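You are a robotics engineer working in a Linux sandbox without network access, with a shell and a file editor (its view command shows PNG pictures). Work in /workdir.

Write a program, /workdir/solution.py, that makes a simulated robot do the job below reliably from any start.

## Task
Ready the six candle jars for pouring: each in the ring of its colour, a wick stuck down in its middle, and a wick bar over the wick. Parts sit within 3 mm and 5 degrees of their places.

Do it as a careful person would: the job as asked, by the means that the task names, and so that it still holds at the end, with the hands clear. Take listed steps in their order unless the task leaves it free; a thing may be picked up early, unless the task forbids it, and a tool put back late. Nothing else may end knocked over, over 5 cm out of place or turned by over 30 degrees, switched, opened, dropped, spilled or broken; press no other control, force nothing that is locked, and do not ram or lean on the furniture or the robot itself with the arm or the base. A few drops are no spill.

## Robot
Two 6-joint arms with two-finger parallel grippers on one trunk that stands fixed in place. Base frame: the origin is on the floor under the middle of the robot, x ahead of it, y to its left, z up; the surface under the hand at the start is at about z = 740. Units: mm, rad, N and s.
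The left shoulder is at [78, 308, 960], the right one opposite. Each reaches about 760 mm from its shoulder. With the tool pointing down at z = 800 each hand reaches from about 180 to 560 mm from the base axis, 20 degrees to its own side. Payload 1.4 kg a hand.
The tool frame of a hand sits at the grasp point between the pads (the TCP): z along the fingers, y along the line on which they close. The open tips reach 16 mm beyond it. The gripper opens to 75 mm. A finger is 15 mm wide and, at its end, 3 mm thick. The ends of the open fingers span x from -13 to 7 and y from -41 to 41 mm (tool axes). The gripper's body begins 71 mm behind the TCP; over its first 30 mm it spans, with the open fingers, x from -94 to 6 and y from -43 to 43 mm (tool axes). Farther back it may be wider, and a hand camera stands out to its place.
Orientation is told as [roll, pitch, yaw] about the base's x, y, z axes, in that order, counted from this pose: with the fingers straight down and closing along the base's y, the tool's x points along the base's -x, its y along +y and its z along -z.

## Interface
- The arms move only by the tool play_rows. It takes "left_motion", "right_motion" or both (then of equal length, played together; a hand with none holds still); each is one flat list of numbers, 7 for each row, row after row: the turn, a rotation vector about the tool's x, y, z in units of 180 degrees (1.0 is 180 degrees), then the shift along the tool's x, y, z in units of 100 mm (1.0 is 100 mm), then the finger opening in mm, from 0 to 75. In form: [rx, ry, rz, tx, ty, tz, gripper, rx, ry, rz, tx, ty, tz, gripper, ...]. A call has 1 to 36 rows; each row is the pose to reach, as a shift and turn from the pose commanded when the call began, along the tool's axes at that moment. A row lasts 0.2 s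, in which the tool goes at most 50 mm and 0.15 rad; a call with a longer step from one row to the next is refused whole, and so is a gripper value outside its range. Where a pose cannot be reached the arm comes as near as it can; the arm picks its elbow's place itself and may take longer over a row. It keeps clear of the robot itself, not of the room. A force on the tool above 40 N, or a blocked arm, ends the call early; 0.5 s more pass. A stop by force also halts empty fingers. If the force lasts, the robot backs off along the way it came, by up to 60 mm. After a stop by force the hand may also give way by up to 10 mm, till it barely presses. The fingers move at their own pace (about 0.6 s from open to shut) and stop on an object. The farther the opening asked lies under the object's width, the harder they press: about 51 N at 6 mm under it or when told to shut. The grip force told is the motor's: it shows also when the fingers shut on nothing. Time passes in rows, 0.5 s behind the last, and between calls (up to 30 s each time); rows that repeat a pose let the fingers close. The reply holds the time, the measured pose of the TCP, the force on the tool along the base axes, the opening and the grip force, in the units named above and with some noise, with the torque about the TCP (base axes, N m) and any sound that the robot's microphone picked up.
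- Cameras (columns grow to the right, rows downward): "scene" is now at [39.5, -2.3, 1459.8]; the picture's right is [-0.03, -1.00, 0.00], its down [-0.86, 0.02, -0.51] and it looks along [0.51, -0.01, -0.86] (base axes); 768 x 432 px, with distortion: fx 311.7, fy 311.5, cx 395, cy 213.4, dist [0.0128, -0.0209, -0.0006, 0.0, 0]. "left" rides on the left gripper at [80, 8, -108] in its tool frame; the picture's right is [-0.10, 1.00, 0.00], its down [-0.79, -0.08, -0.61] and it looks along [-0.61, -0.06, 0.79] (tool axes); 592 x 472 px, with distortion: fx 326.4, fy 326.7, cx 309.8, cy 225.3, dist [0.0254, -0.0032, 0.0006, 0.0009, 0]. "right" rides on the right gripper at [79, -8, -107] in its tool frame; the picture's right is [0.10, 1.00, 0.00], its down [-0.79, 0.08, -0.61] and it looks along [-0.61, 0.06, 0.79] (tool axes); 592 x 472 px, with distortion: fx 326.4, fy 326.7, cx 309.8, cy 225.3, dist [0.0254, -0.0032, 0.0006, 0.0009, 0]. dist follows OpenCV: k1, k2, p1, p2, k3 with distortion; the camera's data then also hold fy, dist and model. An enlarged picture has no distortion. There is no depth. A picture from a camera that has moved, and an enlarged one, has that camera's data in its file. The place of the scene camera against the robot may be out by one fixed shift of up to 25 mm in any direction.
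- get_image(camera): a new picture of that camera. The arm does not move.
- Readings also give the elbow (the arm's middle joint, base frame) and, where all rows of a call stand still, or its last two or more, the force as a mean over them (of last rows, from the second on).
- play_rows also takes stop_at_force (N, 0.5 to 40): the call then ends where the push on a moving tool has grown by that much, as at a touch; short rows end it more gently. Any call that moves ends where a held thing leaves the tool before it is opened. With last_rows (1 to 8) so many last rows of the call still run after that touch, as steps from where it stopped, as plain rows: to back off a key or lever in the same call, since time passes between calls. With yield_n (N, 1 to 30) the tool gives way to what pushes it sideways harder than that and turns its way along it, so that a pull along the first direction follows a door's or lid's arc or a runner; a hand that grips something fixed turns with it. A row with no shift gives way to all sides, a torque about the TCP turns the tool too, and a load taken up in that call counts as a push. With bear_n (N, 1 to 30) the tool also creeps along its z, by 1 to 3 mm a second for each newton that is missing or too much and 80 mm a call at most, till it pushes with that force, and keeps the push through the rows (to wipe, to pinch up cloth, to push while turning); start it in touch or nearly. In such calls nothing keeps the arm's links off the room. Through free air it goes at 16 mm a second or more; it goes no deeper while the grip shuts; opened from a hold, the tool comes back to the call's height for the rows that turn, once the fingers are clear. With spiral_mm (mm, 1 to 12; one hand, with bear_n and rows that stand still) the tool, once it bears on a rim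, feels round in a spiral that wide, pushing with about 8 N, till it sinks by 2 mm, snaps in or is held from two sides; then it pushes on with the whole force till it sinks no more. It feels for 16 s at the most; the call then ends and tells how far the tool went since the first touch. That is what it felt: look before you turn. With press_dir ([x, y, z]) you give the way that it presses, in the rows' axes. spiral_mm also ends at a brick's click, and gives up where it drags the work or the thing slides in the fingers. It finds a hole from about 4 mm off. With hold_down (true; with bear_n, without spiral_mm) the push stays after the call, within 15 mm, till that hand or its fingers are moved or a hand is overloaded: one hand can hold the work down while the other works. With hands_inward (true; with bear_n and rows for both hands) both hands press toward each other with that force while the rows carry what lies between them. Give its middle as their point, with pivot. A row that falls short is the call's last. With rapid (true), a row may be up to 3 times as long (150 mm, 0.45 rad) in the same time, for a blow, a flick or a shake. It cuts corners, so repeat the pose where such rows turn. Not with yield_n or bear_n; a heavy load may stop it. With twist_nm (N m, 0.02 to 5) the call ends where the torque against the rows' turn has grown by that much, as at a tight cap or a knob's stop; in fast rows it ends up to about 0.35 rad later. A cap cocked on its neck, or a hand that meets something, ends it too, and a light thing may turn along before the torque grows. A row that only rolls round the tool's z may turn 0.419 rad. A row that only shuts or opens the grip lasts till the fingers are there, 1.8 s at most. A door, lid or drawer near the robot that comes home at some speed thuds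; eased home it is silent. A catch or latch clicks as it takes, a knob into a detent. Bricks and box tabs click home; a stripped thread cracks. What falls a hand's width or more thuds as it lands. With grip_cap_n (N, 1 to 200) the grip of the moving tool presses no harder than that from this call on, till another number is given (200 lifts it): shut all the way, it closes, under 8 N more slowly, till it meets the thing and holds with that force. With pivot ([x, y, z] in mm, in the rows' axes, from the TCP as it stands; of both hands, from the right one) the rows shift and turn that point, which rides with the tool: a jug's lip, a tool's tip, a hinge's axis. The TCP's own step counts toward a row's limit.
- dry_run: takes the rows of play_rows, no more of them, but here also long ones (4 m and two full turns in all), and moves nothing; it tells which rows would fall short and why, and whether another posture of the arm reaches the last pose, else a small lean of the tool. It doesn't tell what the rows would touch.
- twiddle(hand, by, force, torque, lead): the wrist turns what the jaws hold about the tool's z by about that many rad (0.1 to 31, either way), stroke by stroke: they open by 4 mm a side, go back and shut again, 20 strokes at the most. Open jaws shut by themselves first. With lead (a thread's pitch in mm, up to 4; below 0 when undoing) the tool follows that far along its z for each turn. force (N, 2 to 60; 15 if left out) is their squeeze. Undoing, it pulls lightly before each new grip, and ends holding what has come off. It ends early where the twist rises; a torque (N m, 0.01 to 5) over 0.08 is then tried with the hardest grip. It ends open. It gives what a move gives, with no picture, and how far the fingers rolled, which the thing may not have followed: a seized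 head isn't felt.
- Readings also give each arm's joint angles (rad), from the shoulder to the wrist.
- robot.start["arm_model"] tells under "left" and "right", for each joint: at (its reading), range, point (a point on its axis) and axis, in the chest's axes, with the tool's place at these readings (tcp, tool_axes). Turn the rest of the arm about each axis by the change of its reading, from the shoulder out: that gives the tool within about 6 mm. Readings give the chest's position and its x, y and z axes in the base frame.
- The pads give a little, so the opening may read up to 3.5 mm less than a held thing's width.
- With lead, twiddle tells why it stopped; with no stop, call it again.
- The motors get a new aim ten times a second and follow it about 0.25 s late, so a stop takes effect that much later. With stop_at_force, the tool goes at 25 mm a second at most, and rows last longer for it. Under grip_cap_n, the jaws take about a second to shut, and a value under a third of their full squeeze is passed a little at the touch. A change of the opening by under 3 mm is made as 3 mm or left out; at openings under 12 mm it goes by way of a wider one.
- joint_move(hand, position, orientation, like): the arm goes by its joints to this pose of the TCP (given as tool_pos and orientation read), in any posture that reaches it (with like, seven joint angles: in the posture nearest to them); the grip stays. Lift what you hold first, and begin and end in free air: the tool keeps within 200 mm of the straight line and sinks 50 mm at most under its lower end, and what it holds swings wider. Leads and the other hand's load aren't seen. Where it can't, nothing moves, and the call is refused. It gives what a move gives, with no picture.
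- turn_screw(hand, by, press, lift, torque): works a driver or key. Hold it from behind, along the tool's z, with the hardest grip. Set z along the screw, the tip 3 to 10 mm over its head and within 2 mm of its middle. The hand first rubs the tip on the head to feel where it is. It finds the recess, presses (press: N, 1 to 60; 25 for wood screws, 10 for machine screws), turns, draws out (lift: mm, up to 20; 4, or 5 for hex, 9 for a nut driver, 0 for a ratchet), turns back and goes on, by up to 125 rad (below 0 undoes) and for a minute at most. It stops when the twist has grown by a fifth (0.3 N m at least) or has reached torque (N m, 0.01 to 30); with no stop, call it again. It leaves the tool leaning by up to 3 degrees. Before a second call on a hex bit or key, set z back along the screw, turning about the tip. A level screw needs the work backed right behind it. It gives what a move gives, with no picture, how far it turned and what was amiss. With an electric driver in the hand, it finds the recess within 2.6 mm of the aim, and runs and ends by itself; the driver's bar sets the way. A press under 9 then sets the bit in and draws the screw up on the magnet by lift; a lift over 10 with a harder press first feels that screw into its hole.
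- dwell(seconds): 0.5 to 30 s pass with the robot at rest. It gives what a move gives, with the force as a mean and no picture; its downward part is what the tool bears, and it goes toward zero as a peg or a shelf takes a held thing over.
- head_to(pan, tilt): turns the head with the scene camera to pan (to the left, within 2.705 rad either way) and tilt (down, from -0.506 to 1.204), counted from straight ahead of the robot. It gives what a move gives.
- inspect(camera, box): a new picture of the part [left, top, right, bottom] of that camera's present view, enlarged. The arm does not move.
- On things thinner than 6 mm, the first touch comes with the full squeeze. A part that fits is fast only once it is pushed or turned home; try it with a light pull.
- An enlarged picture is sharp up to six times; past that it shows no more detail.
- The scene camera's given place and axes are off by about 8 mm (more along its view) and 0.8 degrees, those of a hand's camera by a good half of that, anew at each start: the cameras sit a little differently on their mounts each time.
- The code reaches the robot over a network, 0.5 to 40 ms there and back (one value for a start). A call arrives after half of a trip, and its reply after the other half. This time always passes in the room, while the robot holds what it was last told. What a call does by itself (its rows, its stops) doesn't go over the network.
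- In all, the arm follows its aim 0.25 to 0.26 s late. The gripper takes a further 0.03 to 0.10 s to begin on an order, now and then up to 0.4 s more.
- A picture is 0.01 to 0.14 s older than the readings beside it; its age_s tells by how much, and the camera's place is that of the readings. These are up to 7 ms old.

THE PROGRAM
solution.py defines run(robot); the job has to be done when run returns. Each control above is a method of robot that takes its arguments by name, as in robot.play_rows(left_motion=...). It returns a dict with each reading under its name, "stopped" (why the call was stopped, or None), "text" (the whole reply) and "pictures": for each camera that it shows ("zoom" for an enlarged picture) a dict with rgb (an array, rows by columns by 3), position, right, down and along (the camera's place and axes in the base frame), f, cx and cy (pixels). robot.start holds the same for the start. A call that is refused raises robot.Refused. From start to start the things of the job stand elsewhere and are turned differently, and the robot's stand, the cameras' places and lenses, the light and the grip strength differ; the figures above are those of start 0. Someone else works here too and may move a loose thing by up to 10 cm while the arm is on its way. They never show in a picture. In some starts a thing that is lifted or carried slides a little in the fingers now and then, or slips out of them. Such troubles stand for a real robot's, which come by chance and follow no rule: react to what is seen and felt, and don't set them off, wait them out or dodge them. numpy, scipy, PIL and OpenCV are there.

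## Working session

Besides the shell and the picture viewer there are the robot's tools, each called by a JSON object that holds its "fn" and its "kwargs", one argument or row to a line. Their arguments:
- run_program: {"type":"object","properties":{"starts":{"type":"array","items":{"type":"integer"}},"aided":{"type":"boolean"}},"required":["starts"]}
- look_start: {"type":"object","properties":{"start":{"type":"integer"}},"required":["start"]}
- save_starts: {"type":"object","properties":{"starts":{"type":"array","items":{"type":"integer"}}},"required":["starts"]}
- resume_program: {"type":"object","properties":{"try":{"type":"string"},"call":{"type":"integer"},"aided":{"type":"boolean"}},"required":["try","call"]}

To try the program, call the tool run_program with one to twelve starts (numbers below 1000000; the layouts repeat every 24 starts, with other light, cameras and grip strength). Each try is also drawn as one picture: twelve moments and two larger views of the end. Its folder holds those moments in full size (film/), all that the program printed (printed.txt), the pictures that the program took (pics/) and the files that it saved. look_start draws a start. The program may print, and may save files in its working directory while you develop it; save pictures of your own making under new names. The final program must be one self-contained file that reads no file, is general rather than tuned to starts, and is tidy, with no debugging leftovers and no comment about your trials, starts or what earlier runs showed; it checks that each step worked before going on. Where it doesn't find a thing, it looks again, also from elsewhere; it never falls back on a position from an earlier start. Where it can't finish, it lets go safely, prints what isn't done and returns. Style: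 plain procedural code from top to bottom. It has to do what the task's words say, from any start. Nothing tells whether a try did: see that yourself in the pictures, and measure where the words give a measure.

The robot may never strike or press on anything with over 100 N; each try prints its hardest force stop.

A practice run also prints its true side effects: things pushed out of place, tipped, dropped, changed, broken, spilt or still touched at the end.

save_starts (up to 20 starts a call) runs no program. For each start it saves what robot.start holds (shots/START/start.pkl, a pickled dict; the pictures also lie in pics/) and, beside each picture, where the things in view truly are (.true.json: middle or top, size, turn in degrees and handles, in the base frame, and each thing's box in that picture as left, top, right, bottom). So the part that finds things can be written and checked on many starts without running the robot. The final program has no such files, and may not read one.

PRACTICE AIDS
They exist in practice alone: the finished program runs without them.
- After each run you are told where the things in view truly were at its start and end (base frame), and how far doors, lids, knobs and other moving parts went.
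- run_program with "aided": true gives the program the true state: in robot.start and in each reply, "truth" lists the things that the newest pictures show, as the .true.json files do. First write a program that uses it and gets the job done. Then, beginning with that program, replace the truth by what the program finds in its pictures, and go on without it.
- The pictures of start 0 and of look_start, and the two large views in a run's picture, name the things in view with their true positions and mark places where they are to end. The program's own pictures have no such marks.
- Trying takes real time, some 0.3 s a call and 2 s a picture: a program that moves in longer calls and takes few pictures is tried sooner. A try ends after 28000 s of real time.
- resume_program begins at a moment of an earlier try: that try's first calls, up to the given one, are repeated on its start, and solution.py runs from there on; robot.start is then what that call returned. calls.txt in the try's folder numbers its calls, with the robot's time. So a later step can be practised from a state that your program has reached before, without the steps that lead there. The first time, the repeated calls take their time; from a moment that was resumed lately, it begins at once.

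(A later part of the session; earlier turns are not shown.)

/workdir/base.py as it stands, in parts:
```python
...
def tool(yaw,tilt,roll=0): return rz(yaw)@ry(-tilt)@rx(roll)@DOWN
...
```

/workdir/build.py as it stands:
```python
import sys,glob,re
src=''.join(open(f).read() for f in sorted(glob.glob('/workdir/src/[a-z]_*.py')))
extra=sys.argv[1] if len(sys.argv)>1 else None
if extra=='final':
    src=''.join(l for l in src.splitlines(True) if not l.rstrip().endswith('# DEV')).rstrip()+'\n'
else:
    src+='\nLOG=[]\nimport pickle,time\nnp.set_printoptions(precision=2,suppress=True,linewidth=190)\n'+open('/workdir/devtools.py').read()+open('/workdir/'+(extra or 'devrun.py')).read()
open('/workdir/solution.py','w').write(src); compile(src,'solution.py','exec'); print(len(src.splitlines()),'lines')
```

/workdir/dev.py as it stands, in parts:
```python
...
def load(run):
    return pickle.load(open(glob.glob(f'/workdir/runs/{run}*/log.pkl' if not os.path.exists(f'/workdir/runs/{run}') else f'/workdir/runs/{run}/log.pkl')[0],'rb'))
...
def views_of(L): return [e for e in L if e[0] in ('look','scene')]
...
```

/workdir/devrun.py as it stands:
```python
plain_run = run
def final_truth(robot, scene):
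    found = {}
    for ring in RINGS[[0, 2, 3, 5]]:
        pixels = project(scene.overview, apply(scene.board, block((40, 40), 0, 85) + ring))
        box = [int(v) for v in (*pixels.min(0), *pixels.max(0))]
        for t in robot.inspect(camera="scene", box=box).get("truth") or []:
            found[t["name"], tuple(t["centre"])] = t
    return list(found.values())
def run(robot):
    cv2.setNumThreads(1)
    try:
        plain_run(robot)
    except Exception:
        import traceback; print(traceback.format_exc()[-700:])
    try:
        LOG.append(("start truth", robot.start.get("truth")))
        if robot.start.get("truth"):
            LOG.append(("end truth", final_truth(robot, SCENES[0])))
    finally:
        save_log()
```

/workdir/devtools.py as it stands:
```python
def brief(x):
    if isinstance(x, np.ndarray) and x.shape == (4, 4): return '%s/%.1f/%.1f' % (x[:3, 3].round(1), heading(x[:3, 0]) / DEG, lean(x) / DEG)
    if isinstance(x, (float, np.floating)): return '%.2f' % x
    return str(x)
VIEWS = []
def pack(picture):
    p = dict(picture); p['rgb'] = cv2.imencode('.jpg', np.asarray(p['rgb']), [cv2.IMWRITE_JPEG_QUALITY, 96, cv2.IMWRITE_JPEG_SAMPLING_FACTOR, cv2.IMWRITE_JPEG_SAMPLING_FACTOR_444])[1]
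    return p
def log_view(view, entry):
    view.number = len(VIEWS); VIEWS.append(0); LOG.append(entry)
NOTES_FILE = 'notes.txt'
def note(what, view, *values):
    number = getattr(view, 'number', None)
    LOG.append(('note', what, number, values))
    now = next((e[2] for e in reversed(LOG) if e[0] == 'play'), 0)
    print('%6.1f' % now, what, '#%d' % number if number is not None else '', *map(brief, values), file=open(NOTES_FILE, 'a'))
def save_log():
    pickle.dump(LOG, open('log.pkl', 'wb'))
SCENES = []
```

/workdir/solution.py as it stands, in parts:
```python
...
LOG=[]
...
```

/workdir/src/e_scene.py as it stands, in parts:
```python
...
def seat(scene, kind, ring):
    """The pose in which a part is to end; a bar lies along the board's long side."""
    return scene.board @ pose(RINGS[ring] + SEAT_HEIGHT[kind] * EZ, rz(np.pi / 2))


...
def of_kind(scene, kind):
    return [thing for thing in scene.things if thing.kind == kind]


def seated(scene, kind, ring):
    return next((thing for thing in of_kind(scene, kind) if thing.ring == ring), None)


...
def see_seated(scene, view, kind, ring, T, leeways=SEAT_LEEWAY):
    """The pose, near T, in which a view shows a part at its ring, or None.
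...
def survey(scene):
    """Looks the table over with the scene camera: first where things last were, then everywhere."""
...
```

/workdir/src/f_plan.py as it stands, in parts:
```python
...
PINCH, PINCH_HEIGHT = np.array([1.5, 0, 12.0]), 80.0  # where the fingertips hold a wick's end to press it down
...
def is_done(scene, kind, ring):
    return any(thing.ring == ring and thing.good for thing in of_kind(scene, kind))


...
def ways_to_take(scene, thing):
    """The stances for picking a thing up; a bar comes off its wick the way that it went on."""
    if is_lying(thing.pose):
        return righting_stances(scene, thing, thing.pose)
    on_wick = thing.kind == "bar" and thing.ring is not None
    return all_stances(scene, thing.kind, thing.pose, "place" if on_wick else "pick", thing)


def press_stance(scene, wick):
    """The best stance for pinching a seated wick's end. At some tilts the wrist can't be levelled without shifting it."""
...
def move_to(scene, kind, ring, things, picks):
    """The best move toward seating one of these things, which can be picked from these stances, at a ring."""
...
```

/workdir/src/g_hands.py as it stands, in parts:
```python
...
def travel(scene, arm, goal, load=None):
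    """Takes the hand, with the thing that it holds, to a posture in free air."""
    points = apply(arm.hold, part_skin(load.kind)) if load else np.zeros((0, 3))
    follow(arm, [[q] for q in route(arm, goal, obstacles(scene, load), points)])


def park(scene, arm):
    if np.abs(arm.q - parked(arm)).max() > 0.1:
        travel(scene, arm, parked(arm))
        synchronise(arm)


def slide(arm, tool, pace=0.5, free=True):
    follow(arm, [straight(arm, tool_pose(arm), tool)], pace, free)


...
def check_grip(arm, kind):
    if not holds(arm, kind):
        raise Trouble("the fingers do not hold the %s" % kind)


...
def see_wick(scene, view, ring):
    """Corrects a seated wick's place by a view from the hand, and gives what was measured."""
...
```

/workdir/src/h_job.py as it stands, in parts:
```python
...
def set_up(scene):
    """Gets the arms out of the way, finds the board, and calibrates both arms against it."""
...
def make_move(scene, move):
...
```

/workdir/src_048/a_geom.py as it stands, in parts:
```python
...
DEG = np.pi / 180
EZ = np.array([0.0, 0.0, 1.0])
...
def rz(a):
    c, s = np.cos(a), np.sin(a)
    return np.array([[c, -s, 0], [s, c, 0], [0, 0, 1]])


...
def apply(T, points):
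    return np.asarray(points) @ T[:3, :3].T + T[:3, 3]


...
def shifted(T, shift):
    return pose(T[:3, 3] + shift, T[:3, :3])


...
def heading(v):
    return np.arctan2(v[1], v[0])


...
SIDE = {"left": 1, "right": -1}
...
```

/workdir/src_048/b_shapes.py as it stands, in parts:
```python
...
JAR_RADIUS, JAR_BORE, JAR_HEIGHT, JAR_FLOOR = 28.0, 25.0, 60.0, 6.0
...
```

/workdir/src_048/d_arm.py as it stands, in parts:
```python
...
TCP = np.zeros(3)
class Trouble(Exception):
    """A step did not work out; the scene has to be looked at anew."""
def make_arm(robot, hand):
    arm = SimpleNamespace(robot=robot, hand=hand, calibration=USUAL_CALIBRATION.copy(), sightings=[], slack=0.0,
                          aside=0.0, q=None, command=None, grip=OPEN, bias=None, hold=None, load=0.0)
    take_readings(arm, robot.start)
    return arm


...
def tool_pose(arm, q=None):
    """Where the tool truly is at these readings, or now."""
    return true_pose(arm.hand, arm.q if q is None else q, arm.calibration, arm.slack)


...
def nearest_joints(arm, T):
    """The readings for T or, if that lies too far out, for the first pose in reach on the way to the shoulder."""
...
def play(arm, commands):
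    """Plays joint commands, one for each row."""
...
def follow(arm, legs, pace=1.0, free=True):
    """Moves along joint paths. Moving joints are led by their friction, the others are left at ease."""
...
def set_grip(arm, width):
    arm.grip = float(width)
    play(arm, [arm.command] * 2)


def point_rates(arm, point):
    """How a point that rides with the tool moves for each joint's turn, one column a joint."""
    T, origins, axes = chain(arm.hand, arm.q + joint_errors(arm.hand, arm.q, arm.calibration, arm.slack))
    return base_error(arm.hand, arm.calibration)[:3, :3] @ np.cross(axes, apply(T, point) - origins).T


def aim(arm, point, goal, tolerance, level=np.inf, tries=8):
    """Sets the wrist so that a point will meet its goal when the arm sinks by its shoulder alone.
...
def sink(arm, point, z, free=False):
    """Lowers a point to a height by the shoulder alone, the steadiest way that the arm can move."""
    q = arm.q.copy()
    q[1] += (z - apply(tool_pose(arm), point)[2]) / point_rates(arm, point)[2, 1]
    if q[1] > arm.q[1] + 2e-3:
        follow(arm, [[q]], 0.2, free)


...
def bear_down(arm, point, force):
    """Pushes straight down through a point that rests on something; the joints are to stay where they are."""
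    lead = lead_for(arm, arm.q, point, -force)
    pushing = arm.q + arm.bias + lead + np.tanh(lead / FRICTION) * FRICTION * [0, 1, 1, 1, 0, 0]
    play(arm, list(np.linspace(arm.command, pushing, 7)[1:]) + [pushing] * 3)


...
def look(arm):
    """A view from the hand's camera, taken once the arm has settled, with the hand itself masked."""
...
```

View /workdir/v/a.png

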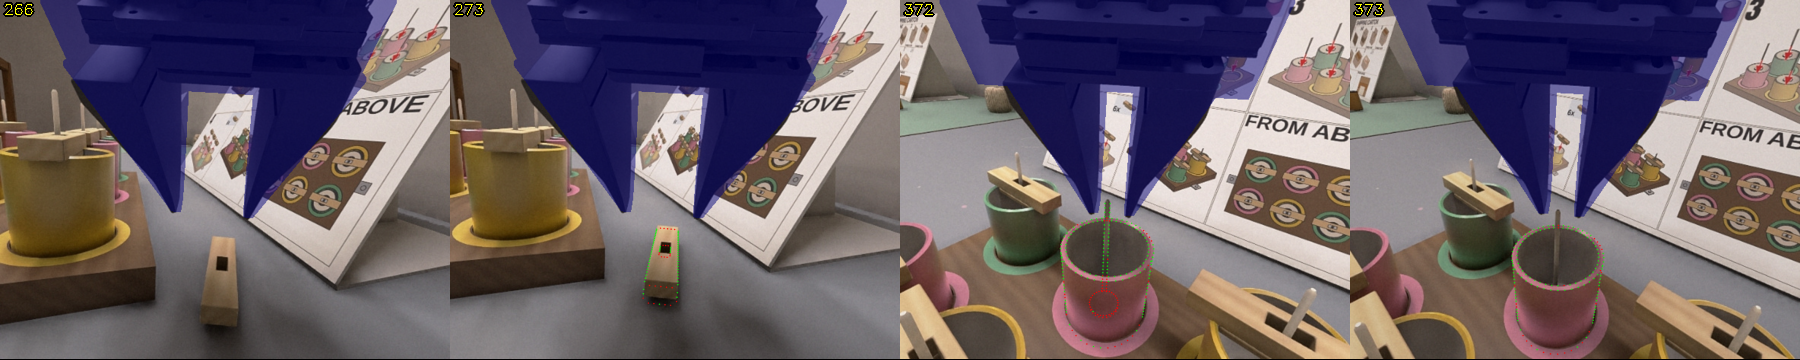

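```bash
cd /workdir && python3 summ.py 049_start1 1020 1300 | cut -c1-190; python3 - <<'E'
from dev import *
L=load('049_start1'); V=views_of(L)
n=[e[2] for e in L if e[0]=='note' and e[1]=='held']; now=0
for i,e in enumerate(L):
    if e[0]=='play': now=e[2]
    if e[0]=='look' and 1170<now<1240:
        print(now,[k for k,v in enumerate(V) if v is e],e[5][:3,3].round(),[(t['name'][-4:],t['centre'],t['tilt']) for t in e[7] if np.linalg.norm(t['centre'][:2]-e[5][:2,3])<60 and t['centre'][2]>760])
E
```

```text
== 049_start1
1060 press 5 t4 b41 #210-222  (10N d0.51 p6) (10N d0.57 p8) (10N d0.55 p4) (10N d0.74 p6) (8N d0.66 p5) wick0.36
1138 press 5 t4 b46 #229-235  (8N d0.92 p1) (8N d1.20 p2) (7N d0.09 p-0) wick1.14
1174 006 wick(470,-101)>5 r c1 t5 #239-240  !the wick is not seen in the hand
1218 016 doubt jar 5 #244-244  !the jar is not seen at its place
1230 016 doubt jar 5 #248-248  !the jar is not seen at its place
1242 116 jar(325,7)>5 r c1 t25 #253-256  0.26
1287 006 doubt wick 5 #260-260  2.08
1183.3 [239] [ 473. -102.  873.] [(' jar', [475.0, -102.0, 782.0], 0)]
1194.7 [240] [ 468. -105.  888.] [(' jar', [474.0, -106.0, 843.0], 0)]
1224.9 [244] [ 468. -105.  841.] []
1237.2 [248] [ 468. -103.  840.] []
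```

```bash
cd /workdir && cp -r src src_049 && cat > exp25.py <<'E'
def parkall(scene):
    for arm in scene.arms: park(scene, arm)
def seat_one(scene,kind,ring):
    for _ in range(4):
        if is_done(scene,kind,ring): return
        parkall(scene)
        if not seated(scene,kind,ring): survey(scene)
        things = [t for t in of_kind(scene, kind) if not t.good]
        if seated(scene,kind,ring): things=[seated(scene,kind,ring)]
        make_move(scene, move_to(scene, kind, ring, things, [ways_to_take(scene, t) for t in things]))
def seen_truth(scene, ring):
    e=[e for e in LOG if e[0]=='look'][-1]; at=seat(scene,'jar',ring)[:2,3]
    d={t['name'][-4:].strip():t for t in e[7] or [] if np.linalg.norm(t['centre'][:2]-at)<45 and t['centre'][2]>775}
    return np.r_[d['jar']['centre'][2]-782 if 'jar' in d else np.nan, np.subtract(d['wick']['centre'],d['jar']['centre'])-[0,0,20] if len(d)>1 else [np.nan]*3, d['wick']['tilt'] if 'wick' in d else np.nan]
def probe(scene,arm,ring,stance):
    view=look(arm); T=seated(scene,'jar',ring).pose
    jar=see_seated(scene,view,'jar',ring,shifted(T,2*EZ),{'jar':((2,2,3),(0.3,0.3,0))})
    if jar is None: raise Trouble('no jar')
    return (apply(view.tool,PINCH)-apply(jar,PINCH_HEIGHT*EZ+JAR_FLOOR*EZ))@rz(heading(-stance.tool[:3,0]))
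def lifted(arm,q0,height,load):
    q=q0.copy(); q[1]+=height/point_rates(arm,PINCH)[2,1]; arm.load=load
    follow(arm,[[q]],0.25,False); arm.load=0.0
def trial(scene,wick,stance,F,again):
    arm, pinch_point, ring = stance.arm, PINCH + [0, stance.arm.aside, 0], wick.ring
    slide(arm, shifted(stance.tool, 6 * EZ))
    seen = see_wick(scene, look(arm), ring)
    tr=seen_truth(scene,ring)
    goal = apply(seen.goal, PINCH_HEIGHT * EZ)+np.nan_to_num(tr[1:4])*[1,1,0]
    goal += (apply((seen.shown+seen.goal)/2, PINCH_HEIGHT * EZ)-goal)@stance.tool[:3,1]*stance.tool[:3,1]
    aim(arm, pinch_point, goal, 0.45, 0.2 * DEG)
    sink(arm, pinch_point, goal[2]); play(arm, [arm.q + arm.bias] * 2)
    set_grip(arm, 0); check_grip(arm, "wick")
    z0=tool_pose(arm)[2,3]
    for k in range(again):
        start = probe(scene,arm,ring,stance); q0=arm.q.copy()
        bear_down(arm, PINCH - PINCH_HEIGHT * tool_pose(arm)[2, :3], F)
        d1,felt,q1 = probe(scene,arm,ring,stance)-start, arm.force[2], arm.q.copy()
        lifted(arm,q0,4.0,0.5)
        d2=probe(scene,arm,ring,stance)-start; tr=seen_truth(scene,ring); up=tool_pose(arm)[2,3]-z0
        note('PULL',None,k,F,felt,d1,d2,up,tr,(q1-q0)*1e3,(arm.q-q0)*1e3)
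        print(k,'F%.0f/%.0f'%(F,felt),d1.round(1),d2.round(1),'up %.1f'%up,tr)
        if tr[0]>=2: break
        sink(arm,TCP,z0); play(arm, [arm.q + arm.bias] * 2)
    if tr[0]>=2:
        sink(arm,TCP,z0-0.5); q=arm.q.copy()
        for turn in (0.022,0.0): follow(arm,[[q+[0,0,0,0,turn,0]]],0.3,False)
        lifted(arm,arm.q,4.0,0.5); probe(scene,arm,ring,stance); print('   control',seen_truth(scene,ring)); sink(arm,TCP,z0)
    set_grip(arm,stance.opening)
def run(robot):
    cv2.setNumThreads(1)
    scene = SimpleNamespace(robot=robot, arms=[make_arm(robot, hand) for hand in SIDE], things=[], cards=[], setbacks=[], misses=[], tries=Counter())
    set_up(scene); ring=2
    try:
        seat_one(scene,'jar',ring); seat_one(scene,'wick',ring); wick=seated(scene,'wick',ring); parkall(scene)
        stance=press_stance(scene,wick); arm=stance.arm; arm.grip=stance.opening
        travel(scene, arm, nearest_joints(arm, shifted(stance.tool, stance.lift * EZ)))
        for F in (8,8,5,8,11,5,8):
            try: trial(scene,wick,stance,F,2)
            except Trouble as t: print(t); set_grip(arm,stance.opening)
    except Exception as e:
        import traceback; print(traceback.format_exc()[-400:])
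    save_log()
E
python3 build.py exp25.py
```

```text
2162 lines
```

{"fn": "run_program", "kwargs": {
  "starts": [7],
  "aided": true
}}

```text
start 7: the program ran to its end; ended at 403 s after 371 calls; force stops 0; side effects: none; picture: runs/050_start7/film.png
truly, at the start (base frame, mm): candle jar middle [484.0, 341.0, 770.0], turned -21.0 degrees; tabbed wick middle [317.0, -314.0, 789.0], turned -62.0 degrees; wick bar middle [655.0, -245.0, 747.0], turned 67.0 degrees; candle jar middle [343.0, -86.0, 770.0], turned 168.0 degrees; tabbed wick middle [346.0, -367.0, 789.0], turned -62.0 degrees; wick bar middle [623.0, -328.0, 747.0], turned 3.0 degrees; candle jar middle [331.0, 228.0, 770.0], turned 113.0 degrees; tabbed wick middle [374.0, -420.0, 789.0], turned -62.0 degrees; wick bar middle [621.0, -405.0, 747.0], turned -14.0 degrees; candle jar middle [574.0, 190.0, 770.0], turned -110.0 degrees; tabbed wick middle [370.0, -285.0, 789.0], turned -62.0 degrees; wick bar middle [715.0, -415.0, 747.0], turned 22.0 degrees; candle jar middle [444.0, 196.0, 770.0], turned 40.0 degrees; tabbed wick middle [399.0, -338.0, 789.0], turned -62.0 degrees; wick bar middle [548.0, -536.0, 747.0], turned -85.0 degrees; candle jar middle [717.0, 336.0, 770.0], turned -58.0 degrees
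truly, at the end (base frame, mm): candle jar middle [484.0, 341.0, 770.0], turned -21.0 degrees; tabbed wick middle [317.0, -314.0, 789.0], turned -62.0 degrees; wick bar middle [655.0, -245.0, 747.0], turned 67.0 degrees; candle jar middle [567.0, -202.0, 782.0], turned 144.0 degrees; tabbed wick middle [346.0, -366.0, 789.0], turned -62.0 degrees; wick bar middle [623.0, -328.0, 747.0], turned 3.0 degrees; candle jar middle [331.0, 228.0, 770.0], turned 113.0 degrees; tabbed wick middle [579.0, -200.0, 802.0], turned -32.0 degrees; wick bar middle [621.0, -405.0, 747.0], turned -14.0 degrees; candle jar middle [574.0, 190.0, 770.0], turned -110.0 degrees; tabbed wick middle [370.0, -285.0, 789.0], turned -62.0 degrees; wick bar middle [715.0, -415.0, 747.0], turned 22.0 degrees; candle jar middle [444.0, 196.0, 770.0], turned 40.0 degrees; tabbed wick middle [399.0, -338.0, 789.0], turned -62.0 degrees; wick bar middle [548.0, -536.0, 747.0], turned -85.0 degrees; candle jar middle [717.0, 336.0, 770.0], turned -58.0 degrees
0 F8/9 [-1.   0.4 -0. ] [3.5 0.5 5.1] up 6.1 [0. 4. 0. 5. 1.]
1 F8/12 [-0.3 -0.1  0.6] [1.4 1.2 3.6] up 4.7 [0. 5. 2. 4. 0.]
0 F8/10 [-1.  -0.2 -0.5] [ 6.  -0.4  4.7] up 6.3 [ 0. 12.  3.  5.  1.]
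1 F8/10 [-4.6  0.  -1.8] [0.5 0.  1.4] up 4.2 [ 0. 13.  3.  3.  1.]
0 F5/5 [-0.8  0.2 -0.5] [ 0.5 -0.2  0.5] up 2.0 [ 0. 14.  3.  1.  0.]
1 F5/6 [-3.2  0.2 -1.9] [0.1 0.2 3.7] up 6.7 [ 0. 13.  3.  6.  0.]
0 F8/8 [-0.7  0.2 -0.1] [2.  0.3 4.4] up 5.2 [ 0. 13.  3.  4.  0.]
1 F8/9 [-7.5 -0.3 -4.5] [-0.2 -0.3  2.9] up 8.3 [ 0. 13.  3.  7.  1.]
0 F11/11 [-0.5 -0.1 -0.2] [ 0.  -0.2  1.9] up 3.1 [ 0. 14.  3.  2.  0.]
1 F11/10 [-2.4  0.3 -1.9] [0.  0.1 1.5] up 4.6 [ 0. 13.  3.  4.  0.]
0 F5/5 [-0.6  0.1 -0.1] [ 0.2 -0.3  2.2] up 3.3 [ 0. 14.  2.  2.  0.]
1 F5/7 [-4.  -0.4 -1.2] [ 0.  -0.2  3.8] up 6.3 [ 0. 14.  2.  5.  0.]
0 F8/10 [-0.4  0.   0.1] [ 1.5 -0.1  4.3] up 5.5 [ 0. 13.  2.  4.  0.]
1 F8/9 [-8.9  0.3 -4.2] [-0.3 -0.   3.2] up 9.0 [ 0. 13.  2.  7.  1.]
```

```bash
cd /workdir && ls && wc -l src/*.py && cat build.py
```

```text
_resume.py
acc.py
an1.py
an2.py
an3.py
base.py
build.py
cals.pkl
dev.py
devrun.py
devtools.py
ed.py
exp1.py
exp10.py
exp11.py
exp12.py
exp13.py
exp14.py
exp15.py
exp16.py
exp16h.py
exp17.py
exp17h.py
exp18.py
exp19.py
exp19h.py
exp2.py
exp20.py
exp21.py
exp22.py
exp22a.py
exp23.py
exp24.py
exp25.py
exp3.py
exp4.py
exp5.py
exp6.py
exp7.py
exp8.py
exp9.py
firsts.pkl
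kin.py
lint.py
mont.py
p1.py
p2.py
p3.py
pics
rows048.pkl
rows049.pkl
runs
shots
solution.py
src
src_019
src_020
src_022
src_046
src_048
src_049
start0
state.py
summ.py
t0.py
t1.py
t10.py
t11.py
t12.py
t13.py
t14.py
t15.py
t16.py
t17.py
t18.py
t19.py
t2.py
t20.py
t21.py
t22.py
t23.py
t24.py
t25.py
t26.py
t27.py
t28.py
t29.py
t3.py
t30.py
t31.py
t32.py
t33.py
t34.py
t35.py
t36.py
t37.py
t38.py
t39.py
t4.py
t40.py
t41.py
t42.py
t43.py
t44.py
t45.py
t46.py
t47.py
t48.py
t49.py
t5.py
t50.py
t51.py
t52.py
t53.py
t54.py
t55.py
t56.py
t57.py
t58.py
t59.py
t6.py
t60.py
t61.py
t62.py
t63.py
t64.py
t65.py
t66.py
t67.py
t68.py
t69.py
t7.py
t70.py
t71.py
t72.py
t73.py
t74.py
t75.py
t8.py
t9.py
tools.py
v
  168 src/a_geom.py
  166 src/b_shapes.py
  172 src/c_vision.py
  294 src/d_arm.py
  422 src/e_scene.py
  341 src/f_plan.py
  347 src/g_hands.py
  167 src/h_job.py
 2077 total
import sys,glob,re
src=''.join(open(f).read() for f in sorted(glob.glob('/workdir/src/[a-z]_*.py')))
extra=sys.argv[1] if len(sys.argv)>1 else None
if extra=='final':
    src=''.join(l for l in src.splitlines(True) if not l.rstrip().endswith('# DEV')).rstrip()+'\n'
else:
    src+='\nLOG=[]\nimport pickle,time\nnp.set_printoptions(precision=2,suppress=True,linewidth=190)\n'+open('/workdir/devtools.py').read()+open('/workdir/'+(extra or 'devrun.py')).read()
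open('/workdir/solution.py','w').write(src); compile(src,'solution.py','exec'); print(len(src.splitlines()),'lines')
```

```bash
cd /workdir && cat src/a_geom.py src/b_shapes.py
```

```text
"""Ready six candle jars: jars into their rings, wicks into the jars, bars over the wicks.

Units are mm, rad and N. A pose is a 4 x 4 matrix. The world is the robot's base frame, tied to
the ring board: both arms and the scene camera are calibrated against its rings.
"""
from collections import Counter
from functools import lru_cache
from itertools import combinations, product
from types import SimpleNamespace

import cv2
import numpy as np
from scipy.optimize import least_squares
from scipy.spatial import ConvexHull
from scipy.spatial.transform import Rotation

# ---------------------------------------------------------------- geometry

DEG = np.pi / 180
EZ = np.array([0.0, 0.0, 1.0])


def rx(a):
    c, s = np.cos(a), np.sin(a)
    return np.array([[1, 0, 0], [0, c, -s], [0, s, c]])


def ry(a):
    c, s = np.cos(a), np.sin(a)
    return np.array([[c, 0, s], [0, 1, 0], [-s, 0, c]])


def rz(a):
    c, s = np.cos(a), np.sin(a)
    return np.array([[c, -s, 0], [s, c, 0], [0, 0, 1]])


def rot(vector):
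    return cv2.Rodrigues(np.asarray(vector, float))[0]


def rotvec(R):
    return Rotation.from_matrix(R).as_rotvec()


def pose(p=(0, 0, 0), R=np.eye(3)):
    T = np.eye(4)
    T[:3, :3], T[:3, 3] = R, p
    return T


def inv(T):
    return pose(-T[:3, :3].T @ T[:3, 3], T[:3, :3].T)


def apply(T, points):
    return np.asarray(points) @ T[:3, :3].T + T[:3, 3]


def nudged(T, step):
    """T shifted by step[:3] and turned about its own origin by step[3:], both in outer axes."""
    return pose(T[:3, 3] + step[:3], rot(step[3:]) @ T[:3, :3])


def shifted(T, shift):
    return pose(T[:3, 3] + shift, T[:3, :3])


def step_to(A, B):
    """The step for which nudged(A, step) is B."""
    return np.r_[B[:3, 3] - A[:3, 3], rotvec(B[:3, :3] @ A[:3, :3].T)]


def unit(v):
    return v / (np.linalg.norm(v, axis=-1, keepdims=True) + 1e-12)


def wrap(angle, period=2 * np.pi):
    return (angle + period / 2) % period - period / 2


def heading(v):
    return np.arctan2(v[1], v[0])


def lean(T):
    """Angle between a thing's own z and the vertical."""
    return np.arccos(np.clip(T[2, 2], -1, 1))


def upright(T):
    return pose(T[:3, 3], rz(heading(T[:3, 0])))


# ---------------------------------------------------------------- the arm's kinematics
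# Joints: yaw, shoulder, elbow, wrist pitch, wrist swing, roll. With all at 0 the tool points down.

SIDE = {"left": 1, "right": -1}
DOWN = np.diag([-1.0, 1.0, -1.0])
UPPER_ARM, FOREARM, WRIST = 264.0, np.array([245.0, 0, 60]), 74.0
TO_TCP = np.array([-44, 0, -166.3])
STRAIGHT = -np.arctan2(FOREARM[0], FOREARM[2])
Q_MIN = np.array([-2.5, -1.5, STRAIGHT + 0.12, -3.05, -1.48, -2.01])
Q_MAX = np.array([2.5, 2.0, 1.42, -0.07, 1.48, 2.01])


def shoulder(hand):
    return np.array([60.0, 300.0 * SIDE[hand], 960.0])


def chain(hand, q):
    """The tool's pose, and a point on and the direction of each joint's axis."""
    R0 = rz(q[0])
    R1 = R0 @ ry(q[1])
    R2 = R1 @ ry(q[2])
    R3 = R2 @ ry(q[3])
    R4 = R3 @ rx(q[4])
    R5 = R4 @ rz(q[5])
    points = np.cumsum([shoulder(hand), 20 * R0[:, 0], UPPER_ARM * R1[:, 2], R2 @ FOREARM,
                        -WRIST * R3[:, 2], np.zeros(3)], axis=0)
    axes = np.array([EZ, R0[:, 1], R0[:, 1], R0[:, 1], R3[:, 0], R4[:, 2]])
    return pose(points[5] + R5 @ TO_TCP, R5 @ DOWN), points, axes


def forward(hand, q):
    return chain(hand, q)[0]


def inverse(hand, T):
    """Joint angles for a tool pose; out of reach, the elbow comes out straight."""
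    R = T[:3, :3] @ DOWN
    w = T[:3, 3] - R @ TO_TCP - shoulder(hand)
    yaw = heading(w)
    M = rz(-yaw) @ R
    pitch = np.arctan2(M[0, 2], M[2, 2])
    r = np.hypot(w[0], w[1]) - 20 + WRIST * np.sin(pitch)
    z = w[2] + WRIST * np.cos(pitch)
    fore = np.linalg.norm(FOREARM)
    bend = np.arccos(np.clip((r * r + z * z - UPPER_ARM ** 2 - fore ** 2) / (2 * UPPER_ARM * fore), -1, 1))
    lift = np.arctan2(r, z) - np.arctan2(fore * np.sin(bend), UPPER_ARM + fore * np.cos(bend))
    elbow = bend + STRAIGHT
    return np.array([yaw, lift, elbow, pitch - lift - elbow, -np.arcsin(np.clip(M[1, 2], -1, 1)),
                     np.arctan2(M[1, 0], M[1, 1])])


def elbow_bend(q):
    return q[..., 2] - STRAIGHT


def within_limits(q, margin=0.0):
    return bool(np.all(q > Q_MIN + margin) and np.all(q < Q_MAX - margin))


def tool_axes(yaw, tilt, roll=0.0):
    """Fingers tilted from straight down toward the heading yaw, the camera on the low side."""
    return rz(yaw) @ rx(roll) @ ry(-tilt) @ DOWN


def gravity_torque(hand, q):
    """What the arm's own weight loads each joint with, in N m."""
    T, points, axes = chain(hand, q)
    centres = np.vstack([(points[1:4] + points[2:5]) / 2, points[4], apply(T, [-40, 0, -100])])
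    mass = np.array([1.47, 0.98, 0.47, 0.4, 0.6])
    carried = np.arange(1, 6) >= np.arange(6)[:, None]
    lever = ((centres - points[:, None]) * (mass * carried)[..., None]).sum(1)
    return -9.81e-3 * (axes[:, 0] * lever[:, 1] - axes[:, 1] * lever[:, 0])


# ---------------------------------------------------------------- shapes
# A part's origin is the middle of its underside, the board's and the card's the middle of its top.

TABLE = 740.0
BOARD_HALF, BOARD_TOP = np.array([95.0, 140.0]), 760.0
CARD_HALF, CARD_TOP = np.array([95.0, 55.0]), 745.0
RINGS = np.array([[x, y, 0] for x in (46.0, -46.0) for y in (92.0, 0.0, -92.0)])
RING_OUTER, POCKET_RADIUS, POCKET_DEPTH = 37.0, 29.0, 8.0
JAR_RADIUS, JAR_BORE, JAR_HEIGHT, JAR_FLOOR = 28.0, 25.0, 60.0, 6.0
TAB_RADIUS, TAB_HEIGHT, WICK_RADIUS, WICK_HEIGHT = 10.0, 1.9, 1.4, 88.0
BAR_HALF, BAR_HEIGHT, BOSS_HALF, BOSS_HEIGHT = np.array([38.0, 8.5]), 14.0, np.array([22.0, 8.5]), 4.0
SLOT_HALF = np.array([8.0, 3.5])
JAR_FLANK, JAR_FOOT = (26.9, 27.8), 26.0


def circle(radius, z, count):
    a = (np.arange(count) + 0.5) * 2 * np.pi / count
    return np.c_[radius * np.cos(a), radius * np.sin(a), np.full(count, z)]


def prism(radius, low, high, count=16):
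    return np.vstack([circle(radius, low, count), circle(radius, high, count)])


def block(half, low, high):
    return np.array([[x * half[0], y * half[1], z] for x in (-1, 1) for y in (-1, 1) for z in (low, high)])


# The corners of each shape's convex pieces.
PIECES = {
    "jar": [prism(JAR_RADIUS, 0, JAR_HEIGHT, 24)],
    "wick": [prism(TAB_RADIUS, 0, TAB_HEIGHT, 12), prism(WICK_RADIUS, 0, WICK_HEIGHT, 4)],
    "bar": [block(BAR_HALF, BOSS_HEIGHT, BAR_HEIGHT), block(BOSS_HALF, 0, BOSS_HEIGHT)],
}


def hand_pieces(hand, width):
    """Both fingers, the gripper's body, its motor, the camera's stalk and the camera, in tool axes."""
    profile = [(6, 16, 2.5), (-3, 15, 2.5), (6, 0, 5), (-18, 0, 5), (6, -64, 26), (-60, -44, 12), (-80, -64, 12)]
    fingers = [np.array([[x, side * (width / 2 + t), z] for x, z, thick in profile for t in (0, thick)])
               for side in (-1, 1)]
    y = 8 * SIDE[hand]
    camera = np.array([[x, y + t, z] for x, z in ((100, -124), (86, -106), (66, -120), (84, -138)) for t in (-14, 14)])
    return fingers + [block((50, 43), -95, -58) + [-44, 0, 0], prism(30, -190, -93, 8) + [-44, 0, 0],
                      block((45, 10), -132, -116) + [30, y, 0], camera]


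def skin(pieces, spacing):
    """Points all over the faces of convex pieces."""
    points = []
    for corners in pieces:
        for a, b, c in corners[ConvexHull(corners).simplices]:
            count = int(max(np.linalg.norm([b - a, c - a, c - b], axis=1)) / spacing) + 1
            i, j = np.triu_indices(count + 1)
            points.append(a + np.outer(count - j, b - a) / count + np.outer(i, c - a) / count)
    points = np.vstack(list(pieces) + points)
    return points[np.unique(np.round(points / spacing), axis=0, return_index=True)[1]]


@lru_cache(None)
def part_skin(kind):
    return skin(PIECES[kind], 5.0)


@lru_cache(None)
def hand_skin(hand, width):
    """Points on the fingers, and on the rest of the hand."""
    pieces = hand_pieces(hand, width)
    return skin(pieces[:2], 4.0), skin(pieces[2:], 6.0)


def round_edge(radius, z, up, outward, eye, count):
    """Points and tangents of the circle between a flat face (up: +-1) and a round one (outward: +-1)."""
    points, radial = circle(radius, z, count), circle(1, 0, count)
    view = unit(eye - points)
    seen = (up * view[:, 2] > 0.03) | ((outward > 0) & ((radial * view).sum(1) > 0.1))
    return points[seen], np.cross(EZ, radial)[seen]


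def straight_edge(a, b, spacing=3.0):
    count = max(3, int(np.linalg.norm(b - a) / spacing))
    return a + np.outer((np.arange(count) + 1) / (count + 1), b - a), np.tile(unit(b - a), (count, 1))


def flanks(radii, low, high, eye, spacing=3.0):
    """The two lines along which a round body stands out against its background."""
    spread = np.arccos(min(1.0, radii[1] / np.hypot(eye[0], eye[1])))
    sides = [rz(heading(eye) + side * spread)[:, 0] for side in (-1, 1)]
    return [straight_edge(radii[0] * side + low * EZ, radii[1] * side + high * EZ, spacing) for side in sides]


def block_edges(half, low, high, eye, top_only=False):
    corners = block(half, low, high)
    facing = [[eye[k] < corners[0, k] - 3, eye[k] > corners[7, k] + 3] for k in range(3)]
    edges = []
    for i in range(8):
        bits = (i >> 2, i >> 1 & 1, i & 1)
        for k in range(3):
            if not bits[k] and any(facing[m][bits[m]] for m in range(3) if m != k):
                if not top_only or (bits[2] and facing[2][1]):
                    edges.append(straight_edge(corners[i], corners[i + (4 >> k)], min(3.0, half[0] / 3)))
    return edges


def outline(kind, eye):
    """Points and tangents of the edges that a shape shows to an eye, all in the shape's own axes."""
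    if kind == "jar":
        edges = [round_edge(JAR_RADIUS, JAR_HEIGHT, 1, 1, eye, 48), round_edge(JAR_BORE, JAR_HEIGHT, 1, -1, eye, 48),
                 round_edge(JAR_FOOT, 0, -1, 1, eye, 36)] + flanks(JAR_FLANK, 0, JAR_HEIGHT, eye)
    elif kind == "wick":
        edges = [round_edge(TAB_RADIUS, TAB_HEIGHT, 1, 1, eye, 32), round_edge(TAB_RADIUS, 0, -1, 1, eye, 24)]
        edges += flanks((WICK_RADIUS, WICK_RADIUS), 10, WICK_HEIGHT - 2, eye)
    elif kind == "wick end":
        edges = flanks((WICK_RADIUS, WICK_RADIUS), WICK_HEIGHT - 22, WICK_HEIGHT - 2, eye, 1.5)
    elif kind == "bar":
        edges = block_edges(BAR_HALF, BOSS_HEIGHT, BAR_HEIGHT, eye) + block_edges(SLOT_HALF, 0, BAR_HEIGHT, eye, True)
    elif kind == "card":
        edges = block_edges(CARD_HALF, TABLE - CARD_TOP, 0, eye, True)
    elif kind == "ring":
        edges = [round_edge(RING_OUTER, 0, 1, -1, eye, 48), round_edge(POCKET_RADIUS, 0, 1, -1, eye, 48)]
    else:
        rings = [(middle, outline("ring", eye - middle)) for middle in RINGS]
        edges = [(points[::2] + middle, tangents[::2]) for middle, (points, tangents) in rings]
    return np.vstack([e[0] for e in edges]), np.vstack([e[1] for e in edges])


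# Obstacles are upright columns. Their footprint is what lies within thickness of the line that runs
# round a rectangle at the distance radius: a box, a disc or a ring.

def column(T, top, half=(0, 0), thickness=0.0, radius=0.0):
    return [T[0, 3], T[1, 3], heading(T[:3, 0]), half[0], half[1], thickness, radius, top]


def plan_distances(columns, points):
    """Seen from above, how far each point (across) is from each column (down)."""
    x, y, yaw, half_x, half_y, thickness, radius, _ = np.array(columns).T[..., None]
    dx, dy, c, s = points[:, 0] - x, points[:, 1] - y, np.cos(yaw), np.sin(yaw)
    u, v = np.maximum(np.abs(c * dx + s * dy) - half_x, 0), np.maximum(np.abs(c * dy - s * dx) - half_y, 0)
    return np.maximum(np.abs(np.sqrt(u * u + v * v) - radius) - thickness, 0)


def clearance(columns, points, enough=20.0):
    """The least distance of these points from the columns, up to enough."""
    columns, centre = np.array(columns), points.mean(0)
    spread = np.linalg.norm(points[:, :2] - centre[:2], axis=1).max()
    near = plan_distances(columns, centre[None])[:, 0] < spread + enough
    near &= columns[:, -1] > points[:, 2].min() - enough
    if not near.any():
        return enough
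    columns = columns[near]
    points = points[points[:, 2] < columns[:, -1].max() + enough]
    above = np.maximum(points[:, 2] - columns[:, -1:], 0)
    return min(enough, np.sqrt(np.min(plan_distances(columns, points) ** 2 + above ** 2)))


def columns_of(kind, T):
    """A part as obstacles."""
    z = T[2, 3]
    if kind == "jar" and lean(T) < 5 * DEG:
        return [column(T, z + JAR_HEIGHT, thickness=(JAR_RADIUS - JAR_BORE) / 2, radius=(JAR_RADIUS + JAR_BORE) / 2)]
    if kind == "wick" and lean(T) < 5 * DEG:
        return [column(T, z + TAB_HEIGHT, thickness=TAB_RADIUS), column(T, z + WICK_HEIGHT, thickness=WICK_RADIUS)]
    corners = apply(T, np.vstack(PIECES[kind]))
    centre, size, turn = cv2.minAreaRect(corners[:, :2].astype(np.float32))
    return [column(pose([*centre, 0], rz(turn * DEG)), corners[:, 2].max(), np.array(size) / 2)]
```

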